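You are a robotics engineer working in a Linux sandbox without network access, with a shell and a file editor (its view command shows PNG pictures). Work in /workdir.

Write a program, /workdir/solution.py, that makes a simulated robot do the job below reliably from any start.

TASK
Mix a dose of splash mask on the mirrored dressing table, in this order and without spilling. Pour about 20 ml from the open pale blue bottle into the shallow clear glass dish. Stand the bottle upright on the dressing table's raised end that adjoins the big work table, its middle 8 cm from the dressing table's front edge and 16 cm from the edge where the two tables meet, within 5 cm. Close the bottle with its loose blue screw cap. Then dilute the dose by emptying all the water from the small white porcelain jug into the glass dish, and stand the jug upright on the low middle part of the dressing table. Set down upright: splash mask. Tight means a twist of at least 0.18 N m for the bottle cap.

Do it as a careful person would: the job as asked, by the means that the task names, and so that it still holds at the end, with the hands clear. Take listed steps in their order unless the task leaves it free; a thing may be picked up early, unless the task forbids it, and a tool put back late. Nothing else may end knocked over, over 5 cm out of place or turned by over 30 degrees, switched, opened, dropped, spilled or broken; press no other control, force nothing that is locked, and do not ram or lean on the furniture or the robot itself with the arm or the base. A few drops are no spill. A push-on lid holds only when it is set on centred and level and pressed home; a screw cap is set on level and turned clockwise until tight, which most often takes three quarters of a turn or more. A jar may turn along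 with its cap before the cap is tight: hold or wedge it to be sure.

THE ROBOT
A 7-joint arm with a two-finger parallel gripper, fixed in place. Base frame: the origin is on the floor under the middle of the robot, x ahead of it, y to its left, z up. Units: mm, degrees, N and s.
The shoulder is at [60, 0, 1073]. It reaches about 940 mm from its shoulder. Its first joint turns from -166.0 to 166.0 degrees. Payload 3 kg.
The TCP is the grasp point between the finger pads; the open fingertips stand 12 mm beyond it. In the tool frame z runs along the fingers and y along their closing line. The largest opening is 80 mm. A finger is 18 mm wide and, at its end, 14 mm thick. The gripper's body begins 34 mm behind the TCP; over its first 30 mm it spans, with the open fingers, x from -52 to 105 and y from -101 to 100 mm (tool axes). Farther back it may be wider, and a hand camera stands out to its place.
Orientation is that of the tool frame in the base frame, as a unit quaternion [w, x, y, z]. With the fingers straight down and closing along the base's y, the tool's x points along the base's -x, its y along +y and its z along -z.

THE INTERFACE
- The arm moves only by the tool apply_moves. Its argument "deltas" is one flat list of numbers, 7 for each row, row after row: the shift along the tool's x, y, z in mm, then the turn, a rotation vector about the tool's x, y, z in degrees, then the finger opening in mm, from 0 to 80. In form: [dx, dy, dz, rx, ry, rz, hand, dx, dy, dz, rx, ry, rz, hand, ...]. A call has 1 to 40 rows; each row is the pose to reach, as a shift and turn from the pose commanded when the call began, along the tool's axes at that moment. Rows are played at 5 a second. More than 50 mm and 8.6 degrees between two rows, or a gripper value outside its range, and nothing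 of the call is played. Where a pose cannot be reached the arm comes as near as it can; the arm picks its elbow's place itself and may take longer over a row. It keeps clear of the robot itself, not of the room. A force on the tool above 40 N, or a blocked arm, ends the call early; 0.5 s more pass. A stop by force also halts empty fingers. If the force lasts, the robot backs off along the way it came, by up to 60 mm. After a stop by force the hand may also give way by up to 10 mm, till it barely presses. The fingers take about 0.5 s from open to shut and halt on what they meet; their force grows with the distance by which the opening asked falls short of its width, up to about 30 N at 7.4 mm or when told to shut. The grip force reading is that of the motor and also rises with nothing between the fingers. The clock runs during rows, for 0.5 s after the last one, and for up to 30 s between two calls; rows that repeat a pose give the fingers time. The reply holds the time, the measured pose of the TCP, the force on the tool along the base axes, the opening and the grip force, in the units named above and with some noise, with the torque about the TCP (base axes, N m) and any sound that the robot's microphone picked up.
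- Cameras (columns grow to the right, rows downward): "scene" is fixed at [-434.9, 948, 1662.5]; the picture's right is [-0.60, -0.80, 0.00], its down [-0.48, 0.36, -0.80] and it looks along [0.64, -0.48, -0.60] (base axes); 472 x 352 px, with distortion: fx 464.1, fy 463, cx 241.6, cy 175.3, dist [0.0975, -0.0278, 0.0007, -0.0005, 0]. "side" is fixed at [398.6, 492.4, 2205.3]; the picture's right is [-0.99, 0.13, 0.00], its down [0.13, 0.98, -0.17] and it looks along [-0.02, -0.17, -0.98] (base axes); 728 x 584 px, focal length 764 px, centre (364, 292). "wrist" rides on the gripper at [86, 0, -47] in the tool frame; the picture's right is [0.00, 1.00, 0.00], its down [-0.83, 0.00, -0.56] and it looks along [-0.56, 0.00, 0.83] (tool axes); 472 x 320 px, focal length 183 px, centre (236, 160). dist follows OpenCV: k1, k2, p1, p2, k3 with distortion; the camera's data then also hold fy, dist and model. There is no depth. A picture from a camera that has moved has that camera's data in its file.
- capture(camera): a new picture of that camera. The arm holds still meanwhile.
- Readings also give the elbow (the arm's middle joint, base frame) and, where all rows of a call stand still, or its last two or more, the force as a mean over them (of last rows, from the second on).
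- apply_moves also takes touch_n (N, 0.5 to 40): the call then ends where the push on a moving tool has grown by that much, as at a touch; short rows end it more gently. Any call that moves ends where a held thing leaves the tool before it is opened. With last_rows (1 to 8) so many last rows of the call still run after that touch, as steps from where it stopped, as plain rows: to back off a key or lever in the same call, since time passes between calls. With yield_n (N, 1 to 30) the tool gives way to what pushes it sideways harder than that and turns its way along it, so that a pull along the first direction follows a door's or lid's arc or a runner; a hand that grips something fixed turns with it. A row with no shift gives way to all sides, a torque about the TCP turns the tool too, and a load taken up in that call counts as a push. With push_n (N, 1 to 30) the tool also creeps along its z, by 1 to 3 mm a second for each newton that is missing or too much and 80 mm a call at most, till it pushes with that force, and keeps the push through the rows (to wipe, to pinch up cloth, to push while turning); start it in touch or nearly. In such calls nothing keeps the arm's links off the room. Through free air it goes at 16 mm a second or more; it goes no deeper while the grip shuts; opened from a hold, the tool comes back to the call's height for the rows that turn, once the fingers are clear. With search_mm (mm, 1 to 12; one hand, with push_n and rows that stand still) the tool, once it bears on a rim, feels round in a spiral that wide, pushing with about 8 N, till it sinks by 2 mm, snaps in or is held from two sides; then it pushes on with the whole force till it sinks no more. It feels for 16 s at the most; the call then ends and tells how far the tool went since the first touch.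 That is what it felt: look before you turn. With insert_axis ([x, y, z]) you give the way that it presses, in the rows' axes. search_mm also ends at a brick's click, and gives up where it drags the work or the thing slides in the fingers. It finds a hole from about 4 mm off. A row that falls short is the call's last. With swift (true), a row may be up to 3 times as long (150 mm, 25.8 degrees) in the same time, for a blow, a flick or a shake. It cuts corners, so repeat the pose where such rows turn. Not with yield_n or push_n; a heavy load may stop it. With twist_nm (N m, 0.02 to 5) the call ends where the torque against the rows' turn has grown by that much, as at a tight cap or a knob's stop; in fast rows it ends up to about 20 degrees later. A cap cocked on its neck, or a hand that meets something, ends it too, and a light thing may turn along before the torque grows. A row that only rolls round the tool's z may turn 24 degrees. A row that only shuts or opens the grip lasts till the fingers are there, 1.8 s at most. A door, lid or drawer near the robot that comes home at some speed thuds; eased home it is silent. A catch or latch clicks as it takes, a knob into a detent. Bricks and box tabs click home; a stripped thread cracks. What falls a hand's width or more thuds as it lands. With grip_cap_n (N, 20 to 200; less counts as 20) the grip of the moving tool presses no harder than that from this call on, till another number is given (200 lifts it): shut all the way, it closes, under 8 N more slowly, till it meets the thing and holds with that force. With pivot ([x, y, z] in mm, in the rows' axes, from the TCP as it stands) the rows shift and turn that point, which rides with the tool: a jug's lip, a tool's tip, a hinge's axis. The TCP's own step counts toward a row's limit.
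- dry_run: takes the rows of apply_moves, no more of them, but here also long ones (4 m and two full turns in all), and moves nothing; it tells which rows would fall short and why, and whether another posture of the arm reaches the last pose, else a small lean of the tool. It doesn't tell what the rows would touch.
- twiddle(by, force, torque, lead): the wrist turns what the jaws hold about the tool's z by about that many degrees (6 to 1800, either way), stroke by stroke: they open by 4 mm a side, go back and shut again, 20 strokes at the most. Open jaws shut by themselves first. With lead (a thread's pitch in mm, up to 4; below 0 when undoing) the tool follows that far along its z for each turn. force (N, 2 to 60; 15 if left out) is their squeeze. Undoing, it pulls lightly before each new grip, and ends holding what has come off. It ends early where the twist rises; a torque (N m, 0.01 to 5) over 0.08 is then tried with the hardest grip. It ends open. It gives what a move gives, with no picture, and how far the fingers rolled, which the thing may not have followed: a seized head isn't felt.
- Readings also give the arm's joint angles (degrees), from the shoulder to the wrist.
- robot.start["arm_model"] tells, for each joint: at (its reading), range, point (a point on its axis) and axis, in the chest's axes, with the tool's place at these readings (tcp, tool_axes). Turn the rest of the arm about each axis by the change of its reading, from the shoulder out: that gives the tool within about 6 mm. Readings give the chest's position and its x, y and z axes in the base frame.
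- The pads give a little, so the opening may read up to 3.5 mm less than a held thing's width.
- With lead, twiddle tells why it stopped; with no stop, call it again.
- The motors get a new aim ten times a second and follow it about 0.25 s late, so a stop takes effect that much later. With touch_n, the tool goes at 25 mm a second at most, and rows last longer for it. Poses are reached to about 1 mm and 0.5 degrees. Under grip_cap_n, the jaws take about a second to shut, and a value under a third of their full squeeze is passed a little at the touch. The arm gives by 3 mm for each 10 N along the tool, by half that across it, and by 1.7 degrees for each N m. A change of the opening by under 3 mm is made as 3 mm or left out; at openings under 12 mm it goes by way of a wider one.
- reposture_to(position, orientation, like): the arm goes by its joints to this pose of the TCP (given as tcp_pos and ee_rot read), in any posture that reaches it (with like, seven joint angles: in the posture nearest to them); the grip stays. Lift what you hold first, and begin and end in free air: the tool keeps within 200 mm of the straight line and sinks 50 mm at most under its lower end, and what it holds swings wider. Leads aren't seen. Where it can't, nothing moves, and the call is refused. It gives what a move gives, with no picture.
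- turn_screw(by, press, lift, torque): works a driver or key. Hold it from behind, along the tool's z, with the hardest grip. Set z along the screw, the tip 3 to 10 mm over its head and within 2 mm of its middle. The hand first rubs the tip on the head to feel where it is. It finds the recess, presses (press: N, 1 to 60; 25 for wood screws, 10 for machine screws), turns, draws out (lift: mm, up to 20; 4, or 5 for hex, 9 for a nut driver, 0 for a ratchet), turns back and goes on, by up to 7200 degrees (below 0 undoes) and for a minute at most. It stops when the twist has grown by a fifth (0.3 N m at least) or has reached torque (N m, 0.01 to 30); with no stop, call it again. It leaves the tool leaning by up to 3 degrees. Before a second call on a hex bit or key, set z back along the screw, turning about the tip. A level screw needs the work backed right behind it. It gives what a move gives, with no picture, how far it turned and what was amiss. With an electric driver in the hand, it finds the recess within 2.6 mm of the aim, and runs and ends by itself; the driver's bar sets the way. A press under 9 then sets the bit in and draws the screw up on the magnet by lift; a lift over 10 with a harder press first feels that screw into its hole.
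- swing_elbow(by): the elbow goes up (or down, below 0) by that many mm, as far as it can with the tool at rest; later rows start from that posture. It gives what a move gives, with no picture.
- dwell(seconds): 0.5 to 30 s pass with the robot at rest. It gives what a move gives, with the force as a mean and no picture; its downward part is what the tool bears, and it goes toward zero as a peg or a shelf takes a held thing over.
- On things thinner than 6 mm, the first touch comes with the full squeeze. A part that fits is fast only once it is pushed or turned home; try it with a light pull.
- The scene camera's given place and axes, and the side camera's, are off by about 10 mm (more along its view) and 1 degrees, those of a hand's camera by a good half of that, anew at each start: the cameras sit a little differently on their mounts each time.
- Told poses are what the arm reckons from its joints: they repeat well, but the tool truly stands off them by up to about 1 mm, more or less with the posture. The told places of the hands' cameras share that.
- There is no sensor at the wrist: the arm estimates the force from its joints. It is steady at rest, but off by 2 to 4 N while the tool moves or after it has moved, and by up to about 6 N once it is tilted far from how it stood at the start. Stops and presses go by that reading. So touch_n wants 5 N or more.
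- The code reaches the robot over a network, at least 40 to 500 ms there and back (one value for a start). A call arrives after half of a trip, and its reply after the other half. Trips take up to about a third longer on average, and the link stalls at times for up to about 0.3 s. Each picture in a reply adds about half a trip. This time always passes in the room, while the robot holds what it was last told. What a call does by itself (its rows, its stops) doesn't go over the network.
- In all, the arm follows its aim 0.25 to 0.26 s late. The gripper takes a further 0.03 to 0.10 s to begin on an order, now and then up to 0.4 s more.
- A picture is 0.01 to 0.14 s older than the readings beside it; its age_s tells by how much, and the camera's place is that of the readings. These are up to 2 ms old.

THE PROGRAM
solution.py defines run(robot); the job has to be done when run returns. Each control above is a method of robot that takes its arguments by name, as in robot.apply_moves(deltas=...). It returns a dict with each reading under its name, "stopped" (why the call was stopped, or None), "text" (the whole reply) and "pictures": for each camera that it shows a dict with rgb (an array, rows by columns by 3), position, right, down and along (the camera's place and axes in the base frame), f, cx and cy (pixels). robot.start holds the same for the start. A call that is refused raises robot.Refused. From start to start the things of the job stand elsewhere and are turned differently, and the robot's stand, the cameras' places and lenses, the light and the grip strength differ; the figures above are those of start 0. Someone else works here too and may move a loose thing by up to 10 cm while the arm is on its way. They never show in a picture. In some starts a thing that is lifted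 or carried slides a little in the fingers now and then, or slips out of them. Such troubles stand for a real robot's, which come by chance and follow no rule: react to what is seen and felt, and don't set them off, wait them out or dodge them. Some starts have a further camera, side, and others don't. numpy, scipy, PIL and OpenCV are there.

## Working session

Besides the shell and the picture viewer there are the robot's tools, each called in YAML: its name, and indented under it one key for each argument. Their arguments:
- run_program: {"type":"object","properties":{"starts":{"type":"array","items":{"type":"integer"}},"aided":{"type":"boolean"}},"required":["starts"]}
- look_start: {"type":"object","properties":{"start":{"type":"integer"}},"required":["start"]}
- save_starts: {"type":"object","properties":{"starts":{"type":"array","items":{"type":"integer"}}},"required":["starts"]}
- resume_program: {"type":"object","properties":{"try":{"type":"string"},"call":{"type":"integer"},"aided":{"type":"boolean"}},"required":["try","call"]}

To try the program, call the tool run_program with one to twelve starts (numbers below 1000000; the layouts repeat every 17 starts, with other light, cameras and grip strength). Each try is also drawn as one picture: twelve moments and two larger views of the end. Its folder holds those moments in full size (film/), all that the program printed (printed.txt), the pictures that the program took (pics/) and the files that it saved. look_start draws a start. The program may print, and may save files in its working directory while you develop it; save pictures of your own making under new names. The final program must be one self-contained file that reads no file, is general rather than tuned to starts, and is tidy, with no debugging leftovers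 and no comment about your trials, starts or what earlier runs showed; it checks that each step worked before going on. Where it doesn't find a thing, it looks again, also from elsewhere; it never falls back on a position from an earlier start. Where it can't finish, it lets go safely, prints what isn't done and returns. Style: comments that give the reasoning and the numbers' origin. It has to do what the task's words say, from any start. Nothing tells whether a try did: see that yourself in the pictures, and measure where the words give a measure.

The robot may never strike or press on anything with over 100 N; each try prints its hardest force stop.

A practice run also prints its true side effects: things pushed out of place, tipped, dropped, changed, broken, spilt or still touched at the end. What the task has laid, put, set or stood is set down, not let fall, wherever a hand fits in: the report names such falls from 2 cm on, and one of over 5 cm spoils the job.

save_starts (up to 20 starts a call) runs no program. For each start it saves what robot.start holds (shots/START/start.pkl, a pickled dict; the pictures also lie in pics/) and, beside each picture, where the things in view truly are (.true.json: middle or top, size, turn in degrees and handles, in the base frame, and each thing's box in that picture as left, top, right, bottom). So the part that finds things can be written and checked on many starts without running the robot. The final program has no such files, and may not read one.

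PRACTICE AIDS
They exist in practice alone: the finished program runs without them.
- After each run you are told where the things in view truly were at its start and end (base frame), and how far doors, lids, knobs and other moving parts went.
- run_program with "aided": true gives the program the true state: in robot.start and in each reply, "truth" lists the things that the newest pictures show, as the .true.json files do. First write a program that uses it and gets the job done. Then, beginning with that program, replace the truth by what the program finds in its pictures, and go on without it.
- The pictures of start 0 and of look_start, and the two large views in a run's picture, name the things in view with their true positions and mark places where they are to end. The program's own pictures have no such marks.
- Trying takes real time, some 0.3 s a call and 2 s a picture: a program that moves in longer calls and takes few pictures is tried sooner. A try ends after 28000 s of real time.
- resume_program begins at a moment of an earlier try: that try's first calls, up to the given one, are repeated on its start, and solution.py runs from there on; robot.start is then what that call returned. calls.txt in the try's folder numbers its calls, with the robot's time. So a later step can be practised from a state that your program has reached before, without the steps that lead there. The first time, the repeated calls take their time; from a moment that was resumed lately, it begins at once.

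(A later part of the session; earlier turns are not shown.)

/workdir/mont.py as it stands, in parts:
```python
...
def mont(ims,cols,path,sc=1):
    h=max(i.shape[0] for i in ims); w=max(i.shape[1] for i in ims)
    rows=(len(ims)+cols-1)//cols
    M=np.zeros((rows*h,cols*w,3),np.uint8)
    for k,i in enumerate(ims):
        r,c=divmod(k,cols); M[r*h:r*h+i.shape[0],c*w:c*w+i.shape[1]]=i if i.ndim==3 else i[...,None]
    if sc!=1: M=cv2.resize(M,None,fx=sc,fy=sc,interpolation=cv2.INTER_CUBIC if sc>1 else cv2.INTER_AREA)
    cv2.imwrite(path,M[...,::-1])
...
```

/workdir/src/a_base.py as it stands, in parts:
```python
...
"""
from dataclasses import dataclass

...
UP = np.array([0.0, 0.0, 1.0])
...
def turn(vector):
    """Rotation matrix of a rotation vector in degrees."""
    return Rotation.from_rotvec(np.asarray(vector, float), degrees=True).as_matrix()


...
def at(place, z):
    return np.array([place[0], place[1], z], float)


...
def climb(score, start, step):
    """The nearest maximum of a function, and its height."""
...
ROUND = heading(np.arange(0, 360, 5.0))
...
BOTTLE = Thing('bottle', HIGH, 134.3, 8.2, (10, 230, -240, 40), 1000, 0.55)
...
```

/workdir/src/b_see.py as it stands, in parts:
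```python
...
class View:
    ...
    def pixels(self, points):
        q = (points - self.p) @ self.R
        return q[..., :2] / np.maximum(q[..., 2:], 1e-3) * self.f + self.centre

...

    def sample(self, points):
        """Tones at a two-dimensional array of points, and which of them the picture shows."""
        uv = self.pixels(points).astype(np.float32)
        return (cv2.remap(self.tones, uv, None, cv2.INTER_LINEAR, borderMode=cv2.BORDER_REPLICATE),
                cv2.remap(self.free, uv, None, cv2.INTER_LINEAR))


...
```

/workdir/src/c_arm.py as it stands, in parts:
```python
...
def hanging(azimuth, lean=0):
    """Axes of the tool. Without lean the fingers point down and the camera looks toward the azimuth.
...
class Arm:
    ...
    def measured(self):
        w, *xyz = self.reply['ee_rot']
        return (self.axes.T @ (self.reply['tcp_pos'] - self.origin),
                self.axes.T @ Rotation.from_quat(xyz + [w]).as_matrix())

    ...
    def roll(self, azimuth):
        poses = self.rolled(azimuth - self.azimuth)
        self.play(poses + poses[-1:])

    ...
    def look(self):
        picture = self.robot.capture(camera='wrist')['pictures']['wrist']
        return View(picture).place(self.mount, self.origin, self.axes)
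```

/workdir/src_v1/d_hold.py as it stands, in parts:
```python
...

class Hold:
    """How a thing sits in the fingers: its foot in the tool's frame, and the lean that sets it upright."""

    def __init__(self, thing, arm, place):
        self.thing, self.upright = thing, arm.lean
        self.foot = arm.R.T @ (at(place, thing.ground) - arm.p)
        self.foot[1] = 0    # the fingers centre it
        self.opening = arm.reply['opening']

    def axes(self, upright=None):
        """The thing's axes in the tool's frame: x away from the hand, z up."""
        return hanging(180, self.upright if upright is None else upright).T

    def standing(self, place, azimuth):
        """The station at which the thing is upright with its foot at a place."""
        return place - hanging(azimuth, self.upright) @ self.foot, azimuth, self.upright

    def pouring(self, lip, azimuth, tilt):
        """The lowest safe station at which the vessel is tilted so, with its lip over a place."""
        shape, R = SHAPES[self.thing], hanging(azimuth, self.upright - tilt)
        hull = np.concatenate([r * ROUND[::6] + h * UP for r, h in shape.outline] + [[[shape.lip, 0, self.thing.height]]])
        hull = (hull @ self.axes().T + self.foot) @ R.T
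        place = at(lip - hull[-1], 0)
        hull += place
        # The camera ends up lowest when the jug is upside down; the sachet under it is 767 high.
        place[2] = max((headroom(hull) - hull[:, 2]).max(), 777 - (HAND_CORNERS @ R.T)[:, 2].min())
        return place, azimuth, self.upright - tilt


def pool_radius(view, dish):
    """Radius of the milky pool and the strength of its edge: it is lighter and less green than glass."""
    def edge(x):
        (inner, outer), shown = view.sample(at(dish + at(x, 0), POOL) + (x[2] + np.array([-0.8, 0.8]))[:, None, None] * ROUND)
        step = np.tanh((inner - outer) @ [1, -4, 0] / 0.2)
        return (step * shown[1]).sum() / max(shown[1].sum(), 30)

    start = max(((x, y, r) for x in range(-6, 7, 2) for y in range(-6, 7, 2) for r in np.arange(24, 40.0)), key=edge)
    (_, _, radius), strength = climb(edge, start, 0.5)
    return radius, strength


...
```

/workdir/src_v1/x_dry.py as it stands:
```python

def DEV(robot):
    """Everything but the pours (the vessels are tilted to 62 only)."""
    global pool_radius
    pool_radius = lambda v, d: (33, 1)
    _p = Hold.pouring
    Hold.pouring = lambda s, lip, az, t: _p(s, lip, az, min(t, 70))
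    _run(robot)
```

```bash
cd /workdir && cat src/e_job.py
```

```text
from d_hold import *
# ---------------------------------------------------------------------------------------- the job

GOAL = np.array([80, -160, HIGH])     # from the task: 8 cm from the front edge, 16 cm from the seam
STAGE = np.array([78, -655, LOW])     # free ground on the low part, between the sachet and the incense holder
CLOSED = 947                          # height of the cap's top on the closed bottle; its thread is 4 deep
JUG_SIDE = 100                        # the hand has the jug from this azimuth when it pours


def note(*a, **k):
    pass


class Job:
    def __init__(self, robot):
        self.robot, self.arm = robot, Arm(robot)
        self.calibration = Calibration()
        self.places = {}
        self.hold = None

    # Finding

    def learn(self, views):
        """Improves the camera's calibration by new views."""
        arm = self.arm
        if len(self.calibration.marks) < 20:
            for view in views:
                self.calibration.add(view)
            arm.mount = self.calibration.solve()
            for view in views + [mark[0] for mark in self.calibration.marks]:
                view.place(arm.mount, arm.origin, arm.axes)

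    def survey(self):
        arm, views = self.arm, []
        for azimuths in ((80, 40, 0, -40), (-80, -120, 120)):
            for azimuth in azimuths:
                sweep = np.linspace(arm.bearing(arm.p), azimuth, 8)[1:]
                arm.through([(430 * heading(a) + 1200 * UP, a, 0) for a in sweep])
                views.append(arm.look())
            match, yaw, corner = find_table(views)
            if match > 0.47:
                break
        else:
            raise Trouble('the dressing table is not in sight')
        arm.shift_frame(yaw, corner)
        # Along the table, and then leaning: only views at different leans fix the camera's mount.
        for station in (((40, -760, 1030), -15, 0), ((60, -560, 1020), 20, 0), ((40, -330, 1030), -10, 0),
                        ((70, -150, 1060), 40, 0), ((-30, -40, 1030), 140, 60), ((10, -290, 1020), 120, 40)):
            arm.travel(np.array(station[0], float), *station[1:])
            views.append(arm.look())
        self.learn(views)
        for _ in range(2):
            arm.shift_frame(*fit_table(views))
            for view in views:
                view.place(arm.mount, arm.origin, arm.axes)
        for thing in (BOTTLE, CAP, DISH, JUG):
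            self.places[thing], score = search(views[4:], thing)
            note('coarse', thing, self.places[thing], score)

    def circle(self, spot, height):
        """Three views from over a spot, a third of a turn apart, so that the camera's errors cancel."""
        arm = self.arm
        azimuths = arm.bearing(spot) + np.array([-75, 45, 165])
        if arm.azimuth > azimuths[1]:
            azimuths = azimuths[::-1]
        if apart(arm.p, spot) < 25 and abs(arm.lean) < 2:
            arm.go(at(spot, height), lean=0)
        else:
            arm.travel(at(spot, height), np.clip(arm.azimuth, azimuths.min(), azimuths.max()))
        views, tool = [], []
        for azimuth in azimuths:
            arm.roll(azimuth)
            views.append(arm.look())
            tool.append(arm.measured()[0])
        self.learn(views)
        # The camera has circled the tool. Centred on the tool's readings, it finds places in their terms.
        shift = at(np.mean(tool, 0) - np.mean([view.p for view in views], 0), 0)
        for view in views:
            view.p = view.p + shift
        note('shift', shift)
        return views

    def locate(self, thing):
        """Finds a thing from close by: first where it was last seen, then all over its region."""
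        x0, x1, y0, y1 = thing.region
        last = self.places[thing]
        spots = [last] + sorted((np.array([x, y, 0]) for x in (x0 + 50, x1 - 70) for y in np.arange(y0 + 70, y1, 140)),
                                key=lambda spot: apart(spot, last))
        visited = []
        while spots and len(visited) < 14:
            visited.append(spots.pop(0))
            views = self.circle(visited[-1], thing.hover)
            place, score = search(views, thing, visited[-1], 130)
            note('close', thing, place, score)
            if score >= thing.sure and apart(place, visited[-1]) < 15:
                if thing is not DISH:
                    place = at(climb(lambda x: ring_score(views, x, thing.radius), at(place, thing.top), 1)[0], thing.ground)
                self.places[thing] = place
                note('fine', thing, place, score)
                return views
            if score >= 0.6 * thing.sure and all(apart(place, spot) >= 15 for spot in visited):
                spots.insert(0, place)
        raise Trouble(f'the {thing.name} is not to be found')

    def last_look(self, thing):
        """Makes sure that a thing still stands where it was found, before the fingers go round it."""
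        place, score = search([self.arm.look()], thing, self.places[thing], 15)
        note('last', thing, place, score)
        if score < 0.65 * thing.sure or apart(place, self.places[thing]) > 4.5:
            raise Trouble(f'the {thing.name} is no longer where it was')

    # Taking and setting down

    def take(self, thing, width):
        """Shuts the fingers and checks by their opening that they have the thing."""
        opening = self.arm.grip(0)
        note('take', thing, opening)
        if abs(opening - width) > 3:
            raise Trouble(f'the fingers shut to {opening} mm on the {thing.name}')
        self.hold = Hold(thing, self.arm, self.places[thing])
        self.check_hold()

    def take_from_above(self, thing, azimuth, depth, width):
        arm, place = self.arm, self.places[thing]
        arm.hand = width + 26
        arm.roll(azimuth)
        arm.go(at(place, thing.top + 30), azimuth, 0)
        self.last_look(thing)
        arm.aim(at(place, thing.top - depth), azimuth)
        self.take(thing, width)

    def take_from_side(self, thing, azimuth, lean):
        arm, shape = self.arm, SHAPES[thing]
        along = hanging(azimuth, lean)[:, 2]
        # The jug's neck is taken short of its axis, which keeps the fingertips out of the water's way.
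        grasp = self.places[thing] + shape.waist * UP + (8 * heading(azimuth) if thing is JUG else 0)
        arm.hand = shape.width + 30
        arm.travel(grasp - 85 * along, azimuth, lean)
        for gap in (45, 0):
            self.last_look(thing)
            arm.go(grasp - gap * along, azimuth, lean, mm=15)
        self.take(thing, shape.width)

    def check_hold(self):
        arm, hold = self.arm, self.hold
        view = arm.look()
        note('hold', hold, view, *arm.measured(), arm.reply['opening'])
        if arm.reply['opening'] < hold.opening - 6:
            self.hold = None
            raise Trouble(f'the {hold.thing.name} has slipped out')

    def set_down(self, place, azimuth):
        """Sets the held thing upright on a place by touch, lets go and backs off along the fingers."""
        arm, hold = self.arm, self.hold
        arm.go(*hold.standing(place + 12 * UP, azimuth), mm=15)
        self.check_hold()
        station = hold.standing(place, azimuth)
        arm.go(station[0] + 6 * UP, *station[1:], mm=15)
        if not arm.touch_down(station[0][2] - 15):
            raise Trouble(f'nothing bears the {hold.thing.name}')
        note('touched', arm.p[2] - station[0][2])
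        self.places[hold.thing] = at(arm.p + arm.R @ hold.foot, hold.thing.ground)
        self.let_go()

    def let_go(self):
        arm = self.arm
        arm.grip(min(80, max(arm.reply['opening'] + 28, self.hold.opening + 28 if self.hold else 70)))
        self.hold = None
        arm.go(arm.p - 60 * arm.R[:, 2], mm=15)

    def holding(self, thing):
        return self.hold is not None and self.hold.thing is thing

    # The steps

    def fetch_bottle(self):
        if self.holding(BOTTLE):
            return
        self.locate(BOTTLE)
        bottle = self.places[BOTTLE]
        # Near the books the hand has to come more squarely, or its left end would meet them.
        azimuth = np.interp(bottle[0], [185, 205], [150, 165])
        self.take_from_side(BOTTLE, azimuth, 75)
        self.arm.go(*self.hold.standing(bottle + 42 * UP, azimuth), mm=8)
        self.check_hold()

    def pour_dose(self):
        arm = self.arm
        if not self.holding(BOTTLE):
            self.locate(DISH)
        self.fetch_bottle()
        hold = self.hold
        azimuth = 135
        lip = self.places[DISH] + 5 * heading(azimuth)
        stations = [hold.pouring(lip, azimuth, tilt) for tilt in range(0, 51, 10)]
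        arm.through([(at(stations[0][0], arm.p[2]), *stations[0][1:])] + stations[1:], mm=20, degrees=5)
        self.check_hold()
        views = [arm.look()]
        arm.go(*hold.pouring(lip, azimuth, 62), mm=20, degrees=5)
        views.append(arm.look())
        note('dish', DISH, *search(views, DISH, self.places[DISH], 110))
        tilt, ml = 70.0, 0
        while tilt < 110:
            arm.go(*hold.pouring(lip, azimuth, tilt), degrees=1)
            self.robot.dwell(seconds=0.5 if ml == 0 else 1.5)
            view = arm.look()
            radius, strength = pool_radius(view, self.places[DISH])
            ml = np.interp(radius, [24, 27, 30, 33, 36], [3, 7, 15, 25, 37]) if strength > 0.5 else 0
            note('pool', tilt, radius, strength, ml)
            if ml > 18.5:
                break
            tilt += np.clip((20 - ml) / 8, 0.6, 1.5)
        arm.through([hold.pouring(lip, azimuth, t) for t in (tilt - 8, 70, 62)], mm=20, degrees=4)
        note('pool', 62, *pool_radius(arm.look(), self.places[DISH]), 0)
        arm.through([hold.pouring(lip, azimuth, t) for t in range(50, -1, -10)], mm=20, degrees=5)

    def stand_bottle(self):
        self.fetch_bottle()
        arm, hold = self.arm, self.hold
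        self.check_hold()
        arm.go(*hold.standing(at(arm.p + arm.R @ hold.foot, HIGH + 15), 135), mm=15)
        self.set_down(GOAL, 135)

    def put_cap_on(self):
        arm = self.arm
        if not self.holding(CAP):
            self.locate(CAP)
            cap = self.places[CAP]
            # The hand is thinnest opposite the camera, so that side faces the bottle.
            lowest = arm.bearing(cap) - 105
            azimuth = np.clip((azimuth_of(self.places[BOTTLE] - cap) - lowest + 25) % 360 + lowest - 25, lowest, lowest + 300)
            self.take_from_above(CAP, azimuth, 11, 24.8)
        hold = self.hold
        arm.go(at(arm.p, 990), mm=20)
        self.check_hold()
        self.locate(BOTTLE)
        mouth = at(self.places[BOTTLE], BOTTLE.top)
        azimuth = arm.bearing(mouth) + 190
        arm.roll(azimuth)
        self.check_hold()
        for hop in [np.zeros(3)] + [r * heading(a) for r, n in ((1.1, 6), (2.2, 12)) for a in np.arange(n) * 360 / n]:
            place = hold.standing(mouth + hop, azimuth)[0]
            arm.aim(place + 4 * UP, azimuth)
            arm.touch_down(place[2] - 25)
            note('hop', hop, arm.p - place)
            if arm.p[2] < place[2] - 5:
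                break
        else:
            raise Trouble('the cap does not go onto the neck')
        self.places[BOTTLE] = at(arm.p + arm.R @ hold.foot, HIGH)

    def screw_cap(self):
        arm = self.arm
        bottle = self.places[BOTTLE]
        azimuth = arm.bearing(bottle) + 190
        for stroke in range(2):
            arm.press(bottle, 11)
            arm.play(arm.rolled(-240, 12, sink=2.5))
            arm.go(at(bottle, arm.measured()[0][2]), lean=0)
            note('screwed', arm.p[2], arm.reply['force'])
            arm.grip(45)
            self.hold = None
            if stroke == 0:
                arm.roll(azimuth)
                arm.aim(at(bottle, CLOSED - 10), azimuth)
                arm.grip(0)
        arm.go(at(bottle, CLOSED + 28), mm=15)

    def tighten_cap(self):
        arm = self.arm
        bottle = self.places[BOTTLE]
        azimuth = arm.bearing(bottle) + 130
        arm.roll(azimuth)
        arm.grip(15)
        arm.aim(at(bottle, CLOSED + 19), azimuth)
        arm.press(bottle, 36)
        for _ in range(30):
            stopped = arm.bear(bottle, 38, 0.5, -3)
            note('tighten', arm.reply['force'], arm.measured()[0], stopped)
            if stopped:
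                raise Trouble('the cap is not tight')
        arm.go(at(bottle, CLOSED + 12), lean=0, mm=4)
        arm.go(at(bottle, CLOSED + 30))
        note('shot', arm.look())

    def fetch_jug(self):
        if self.holding(JUG):
            return
        arm = self.arm
        views = self.locate(JUG)
        jug = self.places[JUG]
        handle = find_handle(views, jug)
        note('handle', handle)
        # The fingers close across the handle's line, with the camera on or opposite the handle's side.
        swing = (JUG_SIDE - handle + 180) % 360 - 180
        middle = arm.bearing(jug) + 45
        start = (handle + swing / 2 - middle + 90) % 180 + middle - 90 - swing / 2
        self.take_from_above(JUG, start, 6.5, 36.5)
        hold = self.hold
        arm.go(*hold.standing(jug + 10 * UP, start), mm=5)
        self.check_hold()
        arm.through([hold.standing(at([70, jug[1]], LOW + 10), start), hold.standing(STAGE + 10 * UP, start),
                     hold.standing(STAGE + 10 * UP, start + swing)], mm=15, degrees=6)
        self.set_down(STAGE, start + swing)
        self.take_from_side(JUG, JUG_SIDE, 78)
        arm.go(*self.hold.standing(self.places[JUG] + 42 * UP, JUG_SIDE), mm=8)
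        self.check_hold()

    def empty_jug(self):
        arm, azimuth = self.arm, JUG_SIDE
        if not self.holding(JUG):
            self.locate(DISH)
        self.fetch_jug()
        hold = self.hold
        dish, ahead = self.places[DISH], -heading(azimuth)
        way_in = [hold.pouring(dish + far * ahead, azimuth, tilt)
                  for tilt, far in ((0, 260), (20, 190), (40, 120), (55, 60), (65, 25))]
        arm.through(way_in, mm=20, degrees=5)
        self.check_hold()
        note('dish', DISH, *search([arm.look()], DISH, self.places[DISH], 110))
        tilts = range(75, 151, 5)
        pour = [hold.pouring(dish + np.interp(tilt, [75, 90, 140], [5, -4, 0]) * ahead, azimuth, tilt) for tilt in tilts]
        for k in range(0, len(pour), 4):
            arm.through(pour[k:k + 4], degrees=1.3)
            self.check_hold()
        self.robot.dwell(seconds=3)
        self.check_hold()
        arm.through(pour[::-2] + way_in[::-1], mm=20, degrees=5)

    def stand_jug(self):
        self.check_hold()
        self.arm.go(*self.hold.standing(STAGE + 42 * UP, JUG_SIDE), mm=20)
        self.set_down(STAGE, JUG_SIDE)
        self.arm.go(at(self.arm.p, TRAVEL))


def run(robot):
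    job = Job(robot)
    for step in (job.survey, job.pour_dose, job.stand_bottle, job.put_cap_on, job.screw_cap, job.tighten_cap,
                 job.empty_jug, job.stand_jug):
        for _ in range(3):
            try:
                step()
                break
            except Trouble as trouble:
                print(step.__name__, trouble)
                note('trouble', str(trouble))
                if not job.hold and job.arm.p[2] < TRAVEL:
                    job.let_go()
        else:
            print('not done:', step.__name__)
            return
```

```bash
cd /workdir && cat src/z_dev.py x_dry.py h3.py mont.py anom.py
```

```text
# ======== development wrapper
import pickle, time, traceback
LOG = []
NAMES = {'bottle': 'splash mask bottle', 'cap': 'bottle cap', 'dish': 'crystal dish', 'jug': 'small porcelain jug'}
class Spy:
    def __init__(s, robot):
        s.robot, s.start, s.Refused, s.n, s.T = robot, robot.start, robot.Refused, 0, {}
        s.see(robot.start); s.last = robot.start
    def see(s, r):
        s.T.update({t['name']: t for t in r.get('truth', [])})
    def __getattr__(s, name):
        def call(**k):
            r = getattr(s.robot, name)(**k); s.n += 1; s.see(r)
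            if 'tcp_pos' in r: s.last = r
            e = {a: b for a, b in r.items() if a not in ('truth', 'pictures')}
            e['truth'] = {t['name']: t for t in r.get('truth', [])}
            if r.get('pictures') and name == 'capture': e['picture'] = list(r['pictures'].values())[0]
            LOG.append(('call', s.n, name, {a: b for a, b in k.items() if a != 'deltas'}, e))
            return r
        return call
def note(tag, *a):
    arm = JOB.arm
    def plain(x):
        if isinstance(x, Thing): return x.name
        if isinstance(x, Hold): return dict(thing=x.thing.name, foot=x.foot.copy(), upright=x.upright, opening=x.opening)
        if isinstance(x, View): return None
        return x
    LOG.append(('note', SPY.n, tag, [plain(x) for x in a], dict(origin=arm.origin, axes=arm.axes, mount=arm.mount.copy(), T=dict(SPY.T))))
_init = Job.__init__
def _spy_init(self, robot):
    global JOB
    JOB = self; _init(self, robot)
Job.__init__ = _spy_init
_run = run
def run(robot):
    global SPY
    SPY = Spy(robot)
    try:
        (DEV if 'DEV' in globals() else _run)(SPY)
    except Exception:
        print(traceback.format_exc()[-900:])
    pickle.dump(({k: v for k, v in robot.start.items()}, LOG), open('log.pkl', 'wb'))
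from h1 import *
def edge(view,curves,signed,w):
    uv=view.pixels(curves); t=np.roll(uv,1,-2)-np.roll(uv,-1,-2); n=t[...,::-1]*[1,-1]; n*=w/np.linalg.norm(n,axis=-1,keepdims=True)
    a,b=(cv2.remap(view.tones,(uv+s).astype(np.float32),None,cv2.INTER_LINEAR,borderMode=cv2.BORDER_REPLICATE) for s in (n,-n))
    ch=np.maximum((a-b)[...,0],0) if signed else np.linalg.norm((a-b)*[1,2,2],axis=-1)
    return (ch/(ch+0.075*w)).mean(-1)
ims=[]
for d,n,name,first,v,x0,tr in samples(sys.argv[1]):
    if name!=sys.argv[2]: continue
    sg=name[0]=='b'
    if first:
        ring=rings(name[:-1],x0)[0]; g=np.mgrid[-4:4.1:.5,-3:3.1:.5,-4:4.1:.5].reshape(3,-1).T
        s=edge(v,ring+g[:,None],sg,1.5); sh,s0=climb(lambda x:edge(v,(ring+x)[None],sg,1.5)[0],g[s.argmax()],.3); trr=tr
        print(d,n,name,'ref',sh,'%.2f'%s0); up=hanging(180,x0[3]).T[:,2]
        continue
    sl,pv=np.arange(-4,16.1,.5),np.arange(-16,16.1,.5)
    C=np.array([(ring-a*up)@turn([0,-b,0]).T+sh for a in sl for b in pv])
    s=edge(v,C,sg,1.5).reshape(len(sl),-1); i,j=np.unravel_index(s.argmax(),s.shape)
    if abs(sl[i])>.6 or abs(pv[j])>.6 or abs(tr-trr).max()>2.2 or s.max()<.85*s0: print('      ',n,'slide',sl[i],'pivot',pv[j],'%.2f'%s.max(),'unmoved %.2f'%s[8,32],' true',tr-trr)
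import pickle,sys,cv2,numpy as np
def mont(ims,cols,path,sc=1):
    h=max(i.shape[0] for i in ims); w=max(i.shape[1] for i in ims)
    rows=(len(ims)+cols-1)//cols
    M=np.zeros((rows*h,cols*w,3),np.uint8)
    for k,i in enumerate(ims):
        r,c=divmod(k,cols); M[r*h:r*h+i.shape[0],c*w:c*w+i.shape[1]]=i if i.ndim==3 else i[...,None]
    if sc!=1: M=cv2.resize(M,None,fx=sc,fy=sc,interpolation=cv2.INTER_CUBIC if sc>1 else cv2.INTER_AREA)
    cv2.imwrite(path,M[...,::-1])
if __name__=='__main__':
    for cam in ('scene','wrist','side'):
        ims=[]
        for s in range(17):
            d=pickle.load(open(f'shots/{s}/start.pkl','rb'))
            im=d['pictures'][cam]['rgb'].copy(); cv2.putText(im,str(s),(5,20),0,0.7,(255,0,0),2); ims.append(im)
        mont(ims[:9],3,f'v/{cam}_a.png',0.7 if cam=='side' else 1);mont(ims[9:],3,f'v/{cam}_b.png',0.7 if cam=='side' else 1)
def plot(curves,w=230,h=110,lo=None,hi=None,mark=None,text=''):
    im=np.full((h,w,3),255,np.uint8); cols=[(0,0,0),(200,0,0),(0,140,0),(0,0,220),(200,120,0),(150,0,150)]
    lo=min(np.min(c) for c in curves) if lo is None else lo; hi=max(np.max(c) for c in curves) if hi is None else hi
    if mark is not None: im[:,int(mark*(w-1))]=(255,150,150)
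    for k,c in enumerate(curves):
        pts=np.c_[np.linspace(0,w-1,len(c)),(h-2)*(1-(np.array(c)-lo)/(hi-lo+1e-9))].round().astype(np.int32); cv2.polylines(im,[pts],False,cols[k%6],1,cv2.LINE_AA)
    im[-1]=im[:,-1]=128; cv2.putText(im,text,(3,12),0,0.4,(0,0,200),1); return im
from an import *
import io,contextlib,re
for d in sorted(glob.glob('runs/'+sys.argv[1])):
    f=io.StringIO()
    with contextlib.redirect_stdout(f): show(d,['hold','close','fine','last','trouble','handle','touched','hop','stop','dish'])
    prev=None
    for l in f.getvalue().split('\n'):
        m=re.search(r'hold (\w+) true-belief \[(.*?)\] tilt (\d+) belief ([\d.]+)',l)
        if m:
            v=np.array([float(x) for x in m[2].split()]+[int(m[3])-float(m[4])])
            if abs(v).max()>2.5 and (prev is None or abs(v-prev).max()>1.8): print(l[:130]); prev=v
            continue
        m=re.search(r'err \[(.*?)\]',l)
        if m:
            if max(abs(float(x)) for x in m[1].split())>(3.5 if 'last' in l or ' dish dish' in l else 2): print(l)
            continue
        if 'handle' in l:
            a,b=l.split()[3],l.split()[5]
            if abs((float(a)-float(b)+180)%360-180)>8: print(l)
        elif 'touched' in l:
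            if abs(float(l.split()[3]))>2: print(l)
        elif 'hop [0. 0. 0.]' in l and '-1' in l.split('[')[2]: pass
        elif l: print(l[:130])cat: x_dry.py: No such file or directory
```

```bash
cd /workdir && ls src runs | head -120; cat src/x_dry.py; cat an.py; cat h1.py
```

```text
runs:
003_start4
004_start4
005_start4
006_start4
007_start4
008_start4
009_start4
010_start4
011_start4
012_start4
013_start4
014_start4
015_start4
016_start4
017_start0
017_start1
017_start2
017_start3
017_start5
017_start6
017_start7
017_start8
017_start9
018_start10
018_start11
018_start12
018_start13
018_start14
018_start15
018_start16
018_start21
018_start25
019_start4
020_start0
020_start4
021_start0
022_start4
023_start4
024_start4
025_start4
026_start4
027_start1
027_start2
027_start3
027_start5
027_start6
027_start7
028_start10
028_start11
028_start12
028_start13
028_start8
028_start9

src:
a_base.py
b_see.py
c_arm.py
d_hold.py
e_job.py
x_comp.py
x_dry.py
x_step.py
x_tip.py
z_dev.py

def DEV(robot):
    """Everything but the pours (the vessels are tilted to 62 only)."""
    global pool_radius
    pool_radius = lambda v, d: (33, 1)
    _p = Hold.pouring
    Hold.pouring = lambda s, lip, az, t: _p(s, lip, az, min(t, 70))
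    _run(robot)
import pickle,sys,glob,numpy as np
sys.path.insert(0,'src')
from d_hold import *
NAMES = {'bottle': 'splash mask bottle', 'cap': 'bottle cap', 'dish': 'crystal dish', 'jug': 'small porcelain jug'}
np.set_printoptions(suppress=True,precision=1,linewidth=200)
def load(d): return pickle.load(open(d+'/log.pkl','rb'))
def true_place(T,n,ctx):
    t=T.get(NAMES[n])
    if not t: return np.full(3,np.nan)
    c=np.array(t['centre'])
    if n=='jug': c=c+5.5*heading(t['yaw'])
    return ctx['axes'].T@(c-ctx['origin'])
def pose(e,ctx):
    w,*x=e['ee_rot']; return ctx['axes'].T@(np.array(e['tcp_pos'])-ctx['origin']), ctx['axes'].T@Rotation.from_quat(x+[w]).as_matrix()
def fmt(x):
    if isinstance(x,(float,np.floating)): return '%.2f'%x
    if isinstance(x,(list,tuple)): return '['+' '.join(fmt(y) for y in x)+']'
    return str(x)[:70]
def show(d,tags=None):
    st,L=load(d); print('==',d); clock=0
    for e in L:
        if e[0]=='call':
            r=e[4]; clock=r.get('clock',clock)
            if (not tags or 'stop' in tags) and ((r['stopped'] and 'touch_n' not in e[3]) or 'out of reach' in r['text']): print(e[1],'STOP',r['stopped'],[l for l in r['text'].split('\n') if 'reach' in l],r.get('joint angles'))
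            continue
        _,n,tag,a,ctx=e; T=ctx['T']
        if tags and tag not in tags: continue
        s=f'{n} {clock:.0f}s {tag} '
        if tag in('coarse','close','fine','last','dish'):
            s+=f'{a[0]} {a[1][:2]} err {(a[1]-true_place(T,a[0],ctx))[:2]} score {a[2]:.2f}'
        elif tag=='hold':
            h,_,p,R,o=a[:5]; t=T.get(NAMES[h['thing']]); th={'bottle':BOTTLE,'jug':JUG,'cap':CAP}[h['thing']]
            A=hanging(180,h['upright']).T; c=h['foot']+A@[5.5 if h['thing']=='jug' and h['upright']>40 else 0,0,th.height/2]
            if t:
                tc=ctx['axes'].T@(np.array(t['centre'])-ctx['origin'])
                if h['thing']=='jug': tc=true_place(T,'jug',ctx) if h['upright']<40 else tc; c=h['foot']+A@[-5.5 if h['upright']>40 else 0,0,th.height/2]
                s+=f"{h['thing']} true-belief {R.T@(tc-p)-c} tilt {t['tilt']} belief {np.degrees(np.arccos((R@A)[2,2])):.1f} open {o} "+' '.join(fmt(x) for x in a[5:])
        elif tag=='shot':
            b,c=T[NAMES['bottle']],T[NAMES['cap']]; s+=f"{b['centre']} {c['centre']} yaw {c['yaw']} rel {(c['yaw']-b['yaw']+180)%360-180} tilt {b['tilt']}"
        elif tag=='handle':
            s+=f"{a[0]} true {(T[NAMES['jug']]['yaw']+180-azimuth_of(ctx['axes'][:,0])+180)%360-180:.0f}"
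        else: s+=' '.join(fmt(x) for x in a)
        print(s)
def views_of(L,nums,ctx=None):
    if ctx is None: ctx=[e[4] for e in L if e[0]=='note'][-1]
    return [View(e[4]['picture']).place(ctx['mount'],ctx['origin'],ctx['axes']) for e in L if e[0]=='call' and e[1] in nums and 'picture' in e[4]]
if __name__=='__main__':
    for d in sorted(glob.glob('runs/'+sys.argv[1])): show(d,sys.argv[2:] or None)
from an import *
import itertools,time
from mont import mont
RINGS={'bottle':((8.2,0),),'jug':((18.2,0),),'cap':((12.4,0),)}
SG=float(sys.argv[3]) if len(sys.argv)>3 else 1
TH={'bottle':BOTTLE,'jug':JUG,'cap':CAP}
def curve_score(view,pts,w=1.0):
    uv=view.pixels(pts); t=np.roll(uv,1,-2)-np.roll(uv,-1,-2); n=t[...,::-1]*[1,-1]; n*=w/np.linalg.norm(n,axis=-1,keepdims=True)
    a,b=(cv2.remap(view.tones,(uv+s).astype(np.float32).reshape(-1,72,2),None,cv2.INTER_LINEAR,borderMode=cv2.BORDER_REPLICATE) for s in (n,-n))
    ch=np.linalg.norm((a-b)*[1,2,2],axis=-1) if sys.argv[2][0]!='b' else np.maximum((b-a)[...,0]*SG,0); return (ch/(ch+0.075*w)).mean(-1)
def rings(name,x):
    A=hanging(180,x[3]).T
    return np.array([x[:3]+(r*ROUND+h*UP)@A.T for r,h in RINGS[name]])
def fit(view,name,x0,reach=12):
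    best=[]
    g=np.array([(a,y,b) for a in np.arange(-reach,reach+.1,1) for y in (-1.5,-.75,0,.75,1.5) for b in np.arange(-reach,reach+.1,1)])
    for da in (-12,-6,0,6,12):
        base=rings(name,x0+[0,0,0,da])
        s=sum(curve_score(view,r+g[:,None],2.5) for r in base); best.append((s.max(),tuple(x0+[*g[s.argmax()],da])))
    x=max(best)[1]
    for w in (2.5,1.2): x,s=climb(lambda x:curve_score(view,rings(name,x),w).mean(),x,[.5,.5,.5,2])
    return x,s
def samples(pat):
    for d in sorted(glob.glob('runs/'+pat)):
        st,L=load(d); pics={e[1]:e[4] for e in L if e[0]=='call' and 'picture' in e[4]}; ref=None; first=False
        for e in L:
            if e[0]=='note' and e[2]=='take': first=True
            if e[0]=='note' and e[2]=='hold':
                h,_,p,R,o=e[3][:5]; ctx=e[4]; v=View(pics[e[1]]['picture']).place(ctx['mount'],ctx['origin'],ctx['axes']); name=h['thing']
                if first: cam=R.T@(v.p-p),R.T@v.R
                v.p,v.R=cam; A=hanging(180,h['upright']).T; t=ctx['T'][NAMES[name]]
                c=R.T@(ctx['axes'].T@(np.array(t['centre'])-ctx['origin'])-p)
                yield d[5:],e[1],name+('S' if h['upright']>40 else 'T'),first,v,np.r_[h['foot']+A@[0,0,TH[name].height],h['upright']],np.r_[c,t['tilt']-np.degrees(np.arccos(min(1,(R@A)[2,2])))]
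                first=False
if __name__=='__main__':
    ims=[]; out=[]
    for d,n,name,first,v,x0,tr in samples(sys.argv[1]):
        if name!=sys.argv[2]: continue
        x,s=fit(v,name[:-1],x0)
        if first:
            xr,trr=x,tr; print(d,n,name,'ref',x-x0,'%.2f'%s)
            im=cv2.resize(v.rgb[160:,156:316],None,fx=2,fy=2,interpolation=cv2.INTER_CUBIC)
            for r in rings(name[:-1],x):
                for u in v.pixels(r)[::2]: im[int(np.clip((u[1]+.5-160)*2,0,319)),int((u[0]+.5-156)*2)]=(255,0,0)
            ims.append(im)
        elif abs(x-xr).max()>1 or abs(tr-trr).max()>2.2: print('      ',n,x-xr,'%.2f'%s,' true',tr-trr)
    mont(ims[:12],4,'v/a.png')
```

View /workdir/start0/pics/000_scene.png

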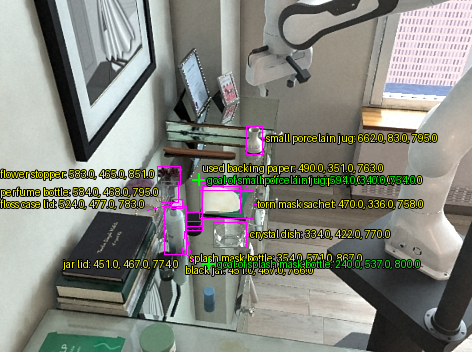

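```bash
cd /workdir && python - <<'E'
import re
s=open('src/b_see.py').read()
s+='''

def rim_score(view, rings, dark_inside):
    """Mean strength (0 to 1) of the edges across each of several circles, measured in the picture itself."""
    uv = view.pixels(rings)
    outward = (np.roll(uv, 1, -2) - np.roll(uv, -1, -2))[..., ::-1] * [1, -1]
    outward *= 1.5 / np.linalg.norm(outward, axis=-1, keepdims=True)
    outer, inner = (view.tones_at(uv + side) for side in (outward, -outward))
    change = np.maximum(outer - inner, 0)[..., 0] if dark_inside else np.linalg.norm((outer - inner) * [1, 2, 2], axis=-1)
    return (change / (change + 0.11)).mean(-1)
'''
s=s.replace('''    def sample(self, points):
        """Tones at a two-dimensional array of points, and which of them the picture shows."""
        uv = self.pixels(points).astype(np.float32)
        return (cv2.remap(self.tones, uv, None, cv2.INTER_LINEAR, borderMode=cv2.BORDER_REPLICATE),
                cv2.remap(self.free, uv, None, cv2.INTER_LINEAR))
''','''    def tones_at(self, pixels):
        return cv2.remap(self.tones, pixels.astype(np.float32), None, cv2.INTER_LINEAR, borderMode=cv2.BORDER_REPLICATE)

    def sample(self, points):
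        """Tones at a two-dimensional array of points, and which of them the picture shows."""
        uv = self.pixels(points).astype(np.float32)
        return self.tones_at(uv), cv2.remap(self.free, uv, None, cv2.INTER_LINEAR)
''')
open('src/b_see.py','w').write(s)

s=open('src/d_hold.py').read()
old=s[s.index('class Hold:'):s.index('    def standing(')]
new='''class Hold:
    """How a thing sits in the fingers: its foot in the tool's frame, and the lean that sets it upright."""

    def __init__(self, thing, arm, place):
        self.thing, self.upright, self.opening = thing, arm.lean, arm.reply['opening']
        self.foot = arm.R.T @ (at(place, thing.ground) - arm.p)
        self.foot[1] = 0    # the fingers centre it
        self.taken, self.moved = (self.foot, self.upright), np.zeros(2)
        # The thing's rim in the first picture is the mark by which its later moves are measured.
        view, (p, R) = arm.look(), arm.measured()
        self.camera = R.T @ (view.p - p), R.T @ view.R
        self.rim = self.foot + (thing.radius * ROUND + thing.height * UP) @ self.axes.T
        shifts = np.mgrid[-4:4.1:0.5, -3:3.1:0.5, -4:4.1:0.5].reshape(3, -1).T
        start = shifts[self.match(view, self.rim + shifts[:, None]).argmax()]
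        self.shift, self.clear = climb(lambda x: self.match(view, (self.rim + x)[None])[0], start, 0.3)

    @property
    def axes(self):
        """The thing's axes in the tool's frame: x away from the hand, z up."""
        return hanging(180, self.upright).T

    def match(self, view, rims):
        view = copy(view)
        view.p, view.R = self.camera
        return rim_score(view, rims, self.thing is BOTTLE)

    def follow(self, view):
        """Follows the thing as it slides down or pivots between the pads, and tells whether it has."""
        foot, upright = self.taken
        down = -hanging(180, upright)[2]
        moves = np.r_[[self.moved], np.mgrid[-2:16.1:0.5, -16:16.1:0.5].reshape(2, -1).T]
        pivots = turn(moves[:, 1:] * [0, -1, 0])
        scores = self.match(view, (self.rim + moves[:, :1, None] * down) @ pivots.transpose(0, 2, 1) + self.shift)
        best = scores.argmax()
        self.scores = scores[0], scores[best]
        if scores[best] < scores[0] + 0.06:    # no better than the grain of the picture explains
            return False
        self.moved = moves[best]
        self.foot, self.upright = pivots[best] @ (foot + self.moved[0] * down), upright + self.moved[1]
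        return True

'''
s=s.replace(old,new).replace('self.axes().T','self.axes.T')
open('src/d_hold.py','w').write(s)
s=open('src/a_base.py').read()
s=s.replace('from dataclasses import dataclass','from copy import copy\nfrom dataclasses import dataclass')
open('src/a_base.py','w').write(s)
E
cat calls.py; python calls.py 005_start4 85 125; ls runs/005_start4/pics | tail -40
```

```text
from an import *
d,a,b=sys.argv[1],int(sys.argv[2]),int(sys.argv[3])
st,L=load('runs/'+d); ctx=[e[4] for e in L if e[0]=='note'][0]
for e in L:
    if e[0]=='call' and a<=e[1]<=b:
        r=e[4]
        if 'tcp_pos' in r:
            p,R=pose(r,ctx); print(e[1],e[2][:5],list(e[3].values()) or '',r['clock'],p,'az %.1f lean %.1f roll %.1f'%((azimuth_of(R[:,1])-90+120)%360-120,np.degrees(np.arctan2(R[2,0],-R[2,2])),np.degrees(R[2,1])),'F',ctx['axes'].T@r['force'],'o',r['opening'],np.round(r['joint angles']).astype(int).tolist(),(r['stopped'] or '')[:20])
        elif len(sys.argv)>4: print(e[1],e[2])
064_wrist.json
064_wrist.png
066_wrist.json
066_wrist.png
069_wrist.json
069_wrist.png
071_wrist.json
071_wrist.png
073_wrist.json
073_wrist.png
076_wrist.json
076_wrist.png
078_wrist.json
078_wrist.png
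080_wrist.json
080_wrist.png
083_wrist.json
083_wrist.png
085_wrist.json
085_wrist.png
087_wrist.json
087_wrist.png
090_wrist.json
090_wrist.png
092_wrist.json
092_wrist.png
094_wrist.json
094_wrist.png
097_wrist.json
097_wrist.png
099_wrist.json
099_wrist.png
101_wrist.json
101_wrist.png
102_scene.json
102_scene.png
103_side.json
103_side.png
109_wrist.json
109_wrist.pngTraceback (most recent call last):
  File "/workdir/calls.py", line 3, in <module>
    st,L=load('runs/'+d); ctx=[e[4] for e in L if e[0]=='note'][0]
    ^^^^
ValueError: too many values to unpack (expected 2)
```

```bash
cd /workdir && cat runs/005_start4/printed.txt | tail -40 | cut -c1-200; python - <<'E'
import cv2,glob
from mont import mont
fs=sorted(glob.glob('runs/005_start4/pics/*_wrist.png'))
fs=[f for f in fs if 70<int(f.split('/')[-1][:3])<102]
ims=[]
for f in fs[-12:]:
    im=cv2.imread(f)[...,::-1][100:300,126:346].copy(); im=cv2.resize(im,None,fx=1.7,fy=1.7,interpolation=cv2.INTER_CUBIC); cv2.putText(im,f.split('/')[-1][:3],(5,20),0,.6,(255,0,0),2); ims.append(im)
mont(ims,4,'v/a.png')
E
```

```text
50 clock=24.8 tcp_pos=[581.3, 114.6, 842.0] force=[0.8, 0.6, 0.7] ft_torque=[-0.01, 0.22, 0.21] opening=40.9 grasp_force=21.2 joint angles=[35.0, 21.3, -26.8, 134.3, -79.9, 6.9, -67.8] None
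55 clock=25.9 tcp_pos=[579.2, 115.8, 836.8] force=[0.8, 0.2, -0.3] ft_torque=[-0.12, 0.44, 0.27] opening=40.9 grasp_force=21.0 joint angles=[28.5, 20.7, -20.2, 136.1, -64.4, 6.8, -84.2] None
58 clock=29.8 tcp_pos=[577.3, 116.1, 832.9] force=[1.3, -0.3, -0.4] ft_torque=[-0.04, 0.24, 0.2] opening=40.9 grasp_force=20.4 joint angles=[23.5, 20.5, -14.8, 136.8, -56.0, 7.6, -93.0] None
{'name': 'crystal dish', 'centre': [632.0, 94.0, 770.0], 'size': [88.0, 86.0, 31.0], 'yaw': -158.0, 'tilt': 0, 'foot_top_z': [754.0, 785.0]} {'name': 'splash mask bottle', 'centre': [568.0, 120.0, 825
60 clock=33.5 tcp_pos=[577.2, 116.1, 830.8] force=[1.1, 0.9, -0.4] ft_torque=[-0.12, 0.2, 0.28] opening=40.9 grasp_force=21.2 joint angles=[19.4, 20.4, -10.3, 137.0, -49.8, 8.8, -99.5] None
{'name': 'crystal dish', 'centre': [632.0, 94.0, 770.0], 'size': [88.0, 86.0, 31.0], 'yaw': -158.0, 'tilt': 0, 'foot_top_z': [754.0, 785.0]} {'name': 'splash mask bottle', 'centre': [567.0, 120.0, 824
62 clock=37.4 tcp_pos=[576.8, 116.2, 828.3] force=[1.2, 1.1, 0.2] ft_torque=[-0.16, 0.4, 0.26] opening=40.9 grasp_force=20.9 joint angles=[16.2, 20.5, -6.8, 137.0, -45.1, 10.0, -104.0] None
{'name': 'crystal dish', 'centre': [632.0, 94.0, 770.0], 'size': [88.0, 86.0, 31.0], 'yaw': -158.0, 'tilt': 0, 'foot_top_z': [754.0, 785.0]} {'name': 'splash mask bottle', 'centre': [566.0, 121.0, 822
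64 clock=41.1 tcp_pos=[576.3, 116.9, 826.4] force=[0.8, 0.7, -1.0] ft_torque=[-0.04, 0.16, 0.26] opening=40.9 grasp_force=20.5 joint angles=[12.4, 20.6, -2.5, 136.8, -39.7, 11.7, -109.5] None
{'name': 'crystal dish', 'centre': [632.0, 94.0, 770.0], 'size': [88.0, 86.0, 31.0], 'yaw': -158.0, 'tilt': 0, 'foot_top_z': [754.0, 785.0]} {'name': 'splash mask bottle', 'centre': [566.0, 121.0, 820
66 clock=44.9 tcp_pos=[576.0, 116.5, 824.5] force=[0.6, 0.8, -0.4] ft_torque=[-0.05, 0.09, 0.21] opening=40.9 grasp_force=21.2 joint angles=[9.4, 20.8, 0.8, 136.5, -35.7, 12.9, -113.6] None
{'name': 'crystal dish', 'centre': [632.0, 94.0, 770.0], 'size': [88.0, 86.0, 31.0], 'yaw': -158.0, 'tilt': 0, 'foot_top_z': [754.0, 785.0]} {'name': 'splash mask bottle', 'centre': [565.0, 121.0, 819
68 clock=48.8 tcp_pos=[575.4, 116.8, 822.4] force=[0.6, 0.1, -0.3] ft_torque=[0.14, 0.35, 0.15] opening=40.9 grasp_force=21.2 joint angles=[6.7, 21.2, 3.8, 135.9, -32.0, 14.9, -117.4] None
{'name': 'crystal dish', 'centre': [632.0, 94.0, 770.0], 'size': [88.0, 86.0, 31.0], 'yaw': -158.0, 'tilt': 0, 'foot_top_z': [754.0, 785.0]} {'name': 'splash mask bottle', 'centre': [565.0, 121.0, 817
70 clock=52.5 tcp_pos=[574.5, 117.4, 820.1] force=[1.3, 0.5, -0.1] ft_torque=[-0.23, 0.26, 0.35] opening=40.9 grasp_force=20.8 joint angles=[4.4, 21.6, 6.3, 135.5, -28.9, 16.1, -120.4] None
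{'name': 'crystal dish', 'centre': [632.0, 94.0, 770.0], 'size': [88.0, 86.0, 31.0], 'yaw': -158.0, 'tilt': 0, 'foot_top_z': [754.0, 785.0]} {'name': 'splash mask bottle', 'centre': [564.0, 122.0, 815
72 clock=56.4 tcp_pos=[574.7, 117.4, 821.1] force=[0.6, 0.2, 0.1] ft_torque=[0.04, 0.14, 0.26] opening=40.9 grasp_force=21.2 joint angles=[1.6, 21.7, 9.5, 134.9, -25.0, 18.5, -124.4] None
{'name': 'crystal dish', 'centre': [632.0, 94.0, 770.0], 'size': [88.0, 86.0, 31.0], 'yaw': -158.0, 'tilt': 0, 'foot_top_z': [754.0, 785.0]} {'name': 'splash mask bottle', 'centre': [563.0, 122.0, 816
74 clock=60.1 tcp_pos=[574.3, 117.4, 821.7] force=[0.6, 0.5, -0.6] ft_torque=[-0.17, 0.2, 0.13] opening=40.9 grasp_force=21.2 joint angles=[-0.6, 21.8, 11.8, 134.2, -21.9, 20.5, -127.5] None
{'name': 'crystal dish', 'centre': [632.0, 94.0, 770.0], 'size': [88.0, 86.0, 31.0], 'yaw': -158.0, 'tilt': 0, 'foot_top_z': [754.0, 785.0]} {'name': 'splash mask bottle', 'centre': [563.0, 122.0, 817
76 clock=63.9 tcp_pos=[574.1, 117.4, 822.3] force=[0.2, 0.6, -0.5] ft_torque=[-0.25, 0.15, -0.01] opening=40.9 grasp_force=20.6 joint angles=[-2.8, 22.0, 14.1, 133.4, -18.8, 22.8, -130.6] None
{'name': 'crystal dish', 'centre': [632.0, 94.0, 770.0], 'size': [88.0, 86.0, 31.0], 'yaw': -158.0, 'tilt': 0, 'foot_top_z': [754.0, 785.0]} {'name': 'splash mask bottle', 'centre': [562.0, 122.0, 819
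78 clock=67.8 tcp_pos=[574.2, 117.5, 823.6] force=[0.4, -0.1, -1.1] ft_torque=[-0.11, 0.12, 0.04] opening=40.9 grasp_force=21.0 joint angles=[-4.2, 22.3, 15.7, 132.3, -16.6, 25.5, -132.8] None
{'name': 'crystal dish', 'centre': [632.0, 94.0, 770.0], 'size': [88.0, 86.0, 31.0], 'yaw': -158.0, 'tilt': 0, 'foot_top_z': [754.0, 785.0]} {'name': 'splash mask bottle', 'centre': [562.0, 122.0, 820
80 clock=71.5 tcp_pos=[574.4, 117.3, 824.5] force=[0.0, -0.1, -0.9] ft_torque=[-0.13, 0.08, 0.17] opening=40.9 grasp_force=21.0 joint angles=[-5.6, 22.6, 17.2, 131.3, -14.4, 27.7, -135.1] None
{'name': 'crystal dish', 'centre': [632.0, 94.0, 770.0], 'size': [88.0, 86.0, 31.0], 'yaw': -158.0, 'tilt': 0, 'foot_top_z': [754.0, 785.0]} {'name': 'splash mask bottle', 'centre': [563.0, 122.0, 822
82 clock=75.5 tcp_pos=[573.8, 117.6, 825.4] force=[-0.3, -0.1, -1.0] ft_torque=[-0.03, 0.29, 0.08] opening=40.9 grasp_force=21.2 joint angles=[-7.0, 22.9, 18.5, 130.6, -12.3, 29.6, -137.1] None
{'name': 'crystal dish', 'centre': [632.0, 94.0, 770.0], 'size': [88.0, 86.0, 31.0], 'yaw': -158.0, 'tilt': 0, 'foot_top_z': [754.0, 785.0]} {'name': 'splash mask bottle', 'centre': [562.0, 122.0, 823
84 clock=79.2 tcp_pos=[573.9, 117.8, 826.3] force=[0.1, -0.3, -0.9] ft_torque=[-0.05, 0.12, 0.17] opening=40.9 grasp_force=20.4 joint angles=[-8.1, 23.4, 19.6, 129.3, -10.4, 32.2, -139.0] None
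{'name': 'crystal dish', 'centre': [632.0, 94.0, 770.0], 'size': [88.0, 86.0, 31.0], 'yaw': -158.0, 'tilt': 0, 'foot_top_z': [754.0, 785.0]} {'name': 'splash mask bottle', 'centre': [562.0, 123.0, 824
86 clock=82.9 tcp_pos=[574.0, 118.1, 827.5] force=[0.2, 0.7, -0.9] ft_torque=[-0.06, 0.24, 0.1] opening=40.9 grasp_force=20.7 joint angles=[-9.1, 23.8, 20.6, 128.2, -8.7, 34.6, -140.6] None
{'name': 'crystal dish', 'centre': [632.0, 94.0, 770.0], 'size': [88.0, 86.0, 31.0], 'yaw': -158.0, 'tilt': 0, 'foot_top_z': [754.0, 785.0]} {'name': 'splash mask bottle', 'centre': [562.0, 123.0, 826
88 clock=86.9 tcp_pos=[574.7, 117.5, 828.1] force=[1.4, 0.3, -1.1] ft_torque=[-0.19, 0.37, 0.03] opening=40.9 grasp_force=21.0 joint angles=[-9.7, 24.4, 21.1, 126.7, -7.6, 37.3, -141.7] None
{'name': 'crystal dish', 'centre': [632.0, 94.0, 770.0], 'size': [88.0, 86.0, 31.0], 'yaw': -158.0, 'tilt': 0, 'foot_top_z': [754.0, 785.0]} {'name': 'splash mask bottle', 'centre': [563.0, 123.0, 827
90 clock=90.8 tcp_pos=[574.3, 117.3, 829.0] force=[1.5, 0.2, -1.0] ft_torque=[-0.06, 0.46, 0.33] opening=40.9 grasp_force=20.7 joint angles=[-10.5, 24.9, 21.8, 125.5, -6.2, 39.8, -142.8] None
{'name': 'crystal dish', 'centre': [632.0, 94.0, 770.0], 'size': [88.0, 86.0, 31.0], 'yaw': -158.0, 'tilt': 0, 'foot_top_z': [754.0, 785.0]} {'name': 'splash mask bottle', 'centre': [562.0, 122.0, 828
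70 clock=93.2 tcp_pos=[574.9, 117.0, 825.1] force=[0.8, -0.7, 0.7] ft_torque=[0.18, 0.21, 0.14] opening=40.9 grasp_force=20.8 joint angles=[2.7, 20.9, 8.1, 135.5, -28.4, 17.2, -121.3] None
55 clock=94.4 tcp_pos=[578.5, 115.8, 836.4] force=[0.4, 0.2, 0.3] ft_torque=[-0.01, 0.24, -0.08] opening=40.9 grasp_force=20.9 joint angles=[28.8, 20.7, -20.3, 136.2, -63.7, 6.9, -84.6] None
40 clock=95.9 tcp_pos=[585.8, 112.6, 864.2] force=[1.0, 0.0, 0.3] ft_torque=[0.1, 0.28, -0.12] opening=40.9 grasp_force=21.0 joint angles=[44.2, 19.5, -33.8, 133.2, -102.7, 12.4, -43.7] None
0 clock=98.4 tcp_pos=[616.2, 100.9, 940.0] force=[1.6, 0.6, -0.6] ft_torque=[0.14, 0.21, 0.14] opening=40.9 grasp_force=20.5 joint angles=[52.3, 15.0, -31.1, 139.9, -128.0, 56.3, -16.2] None
```

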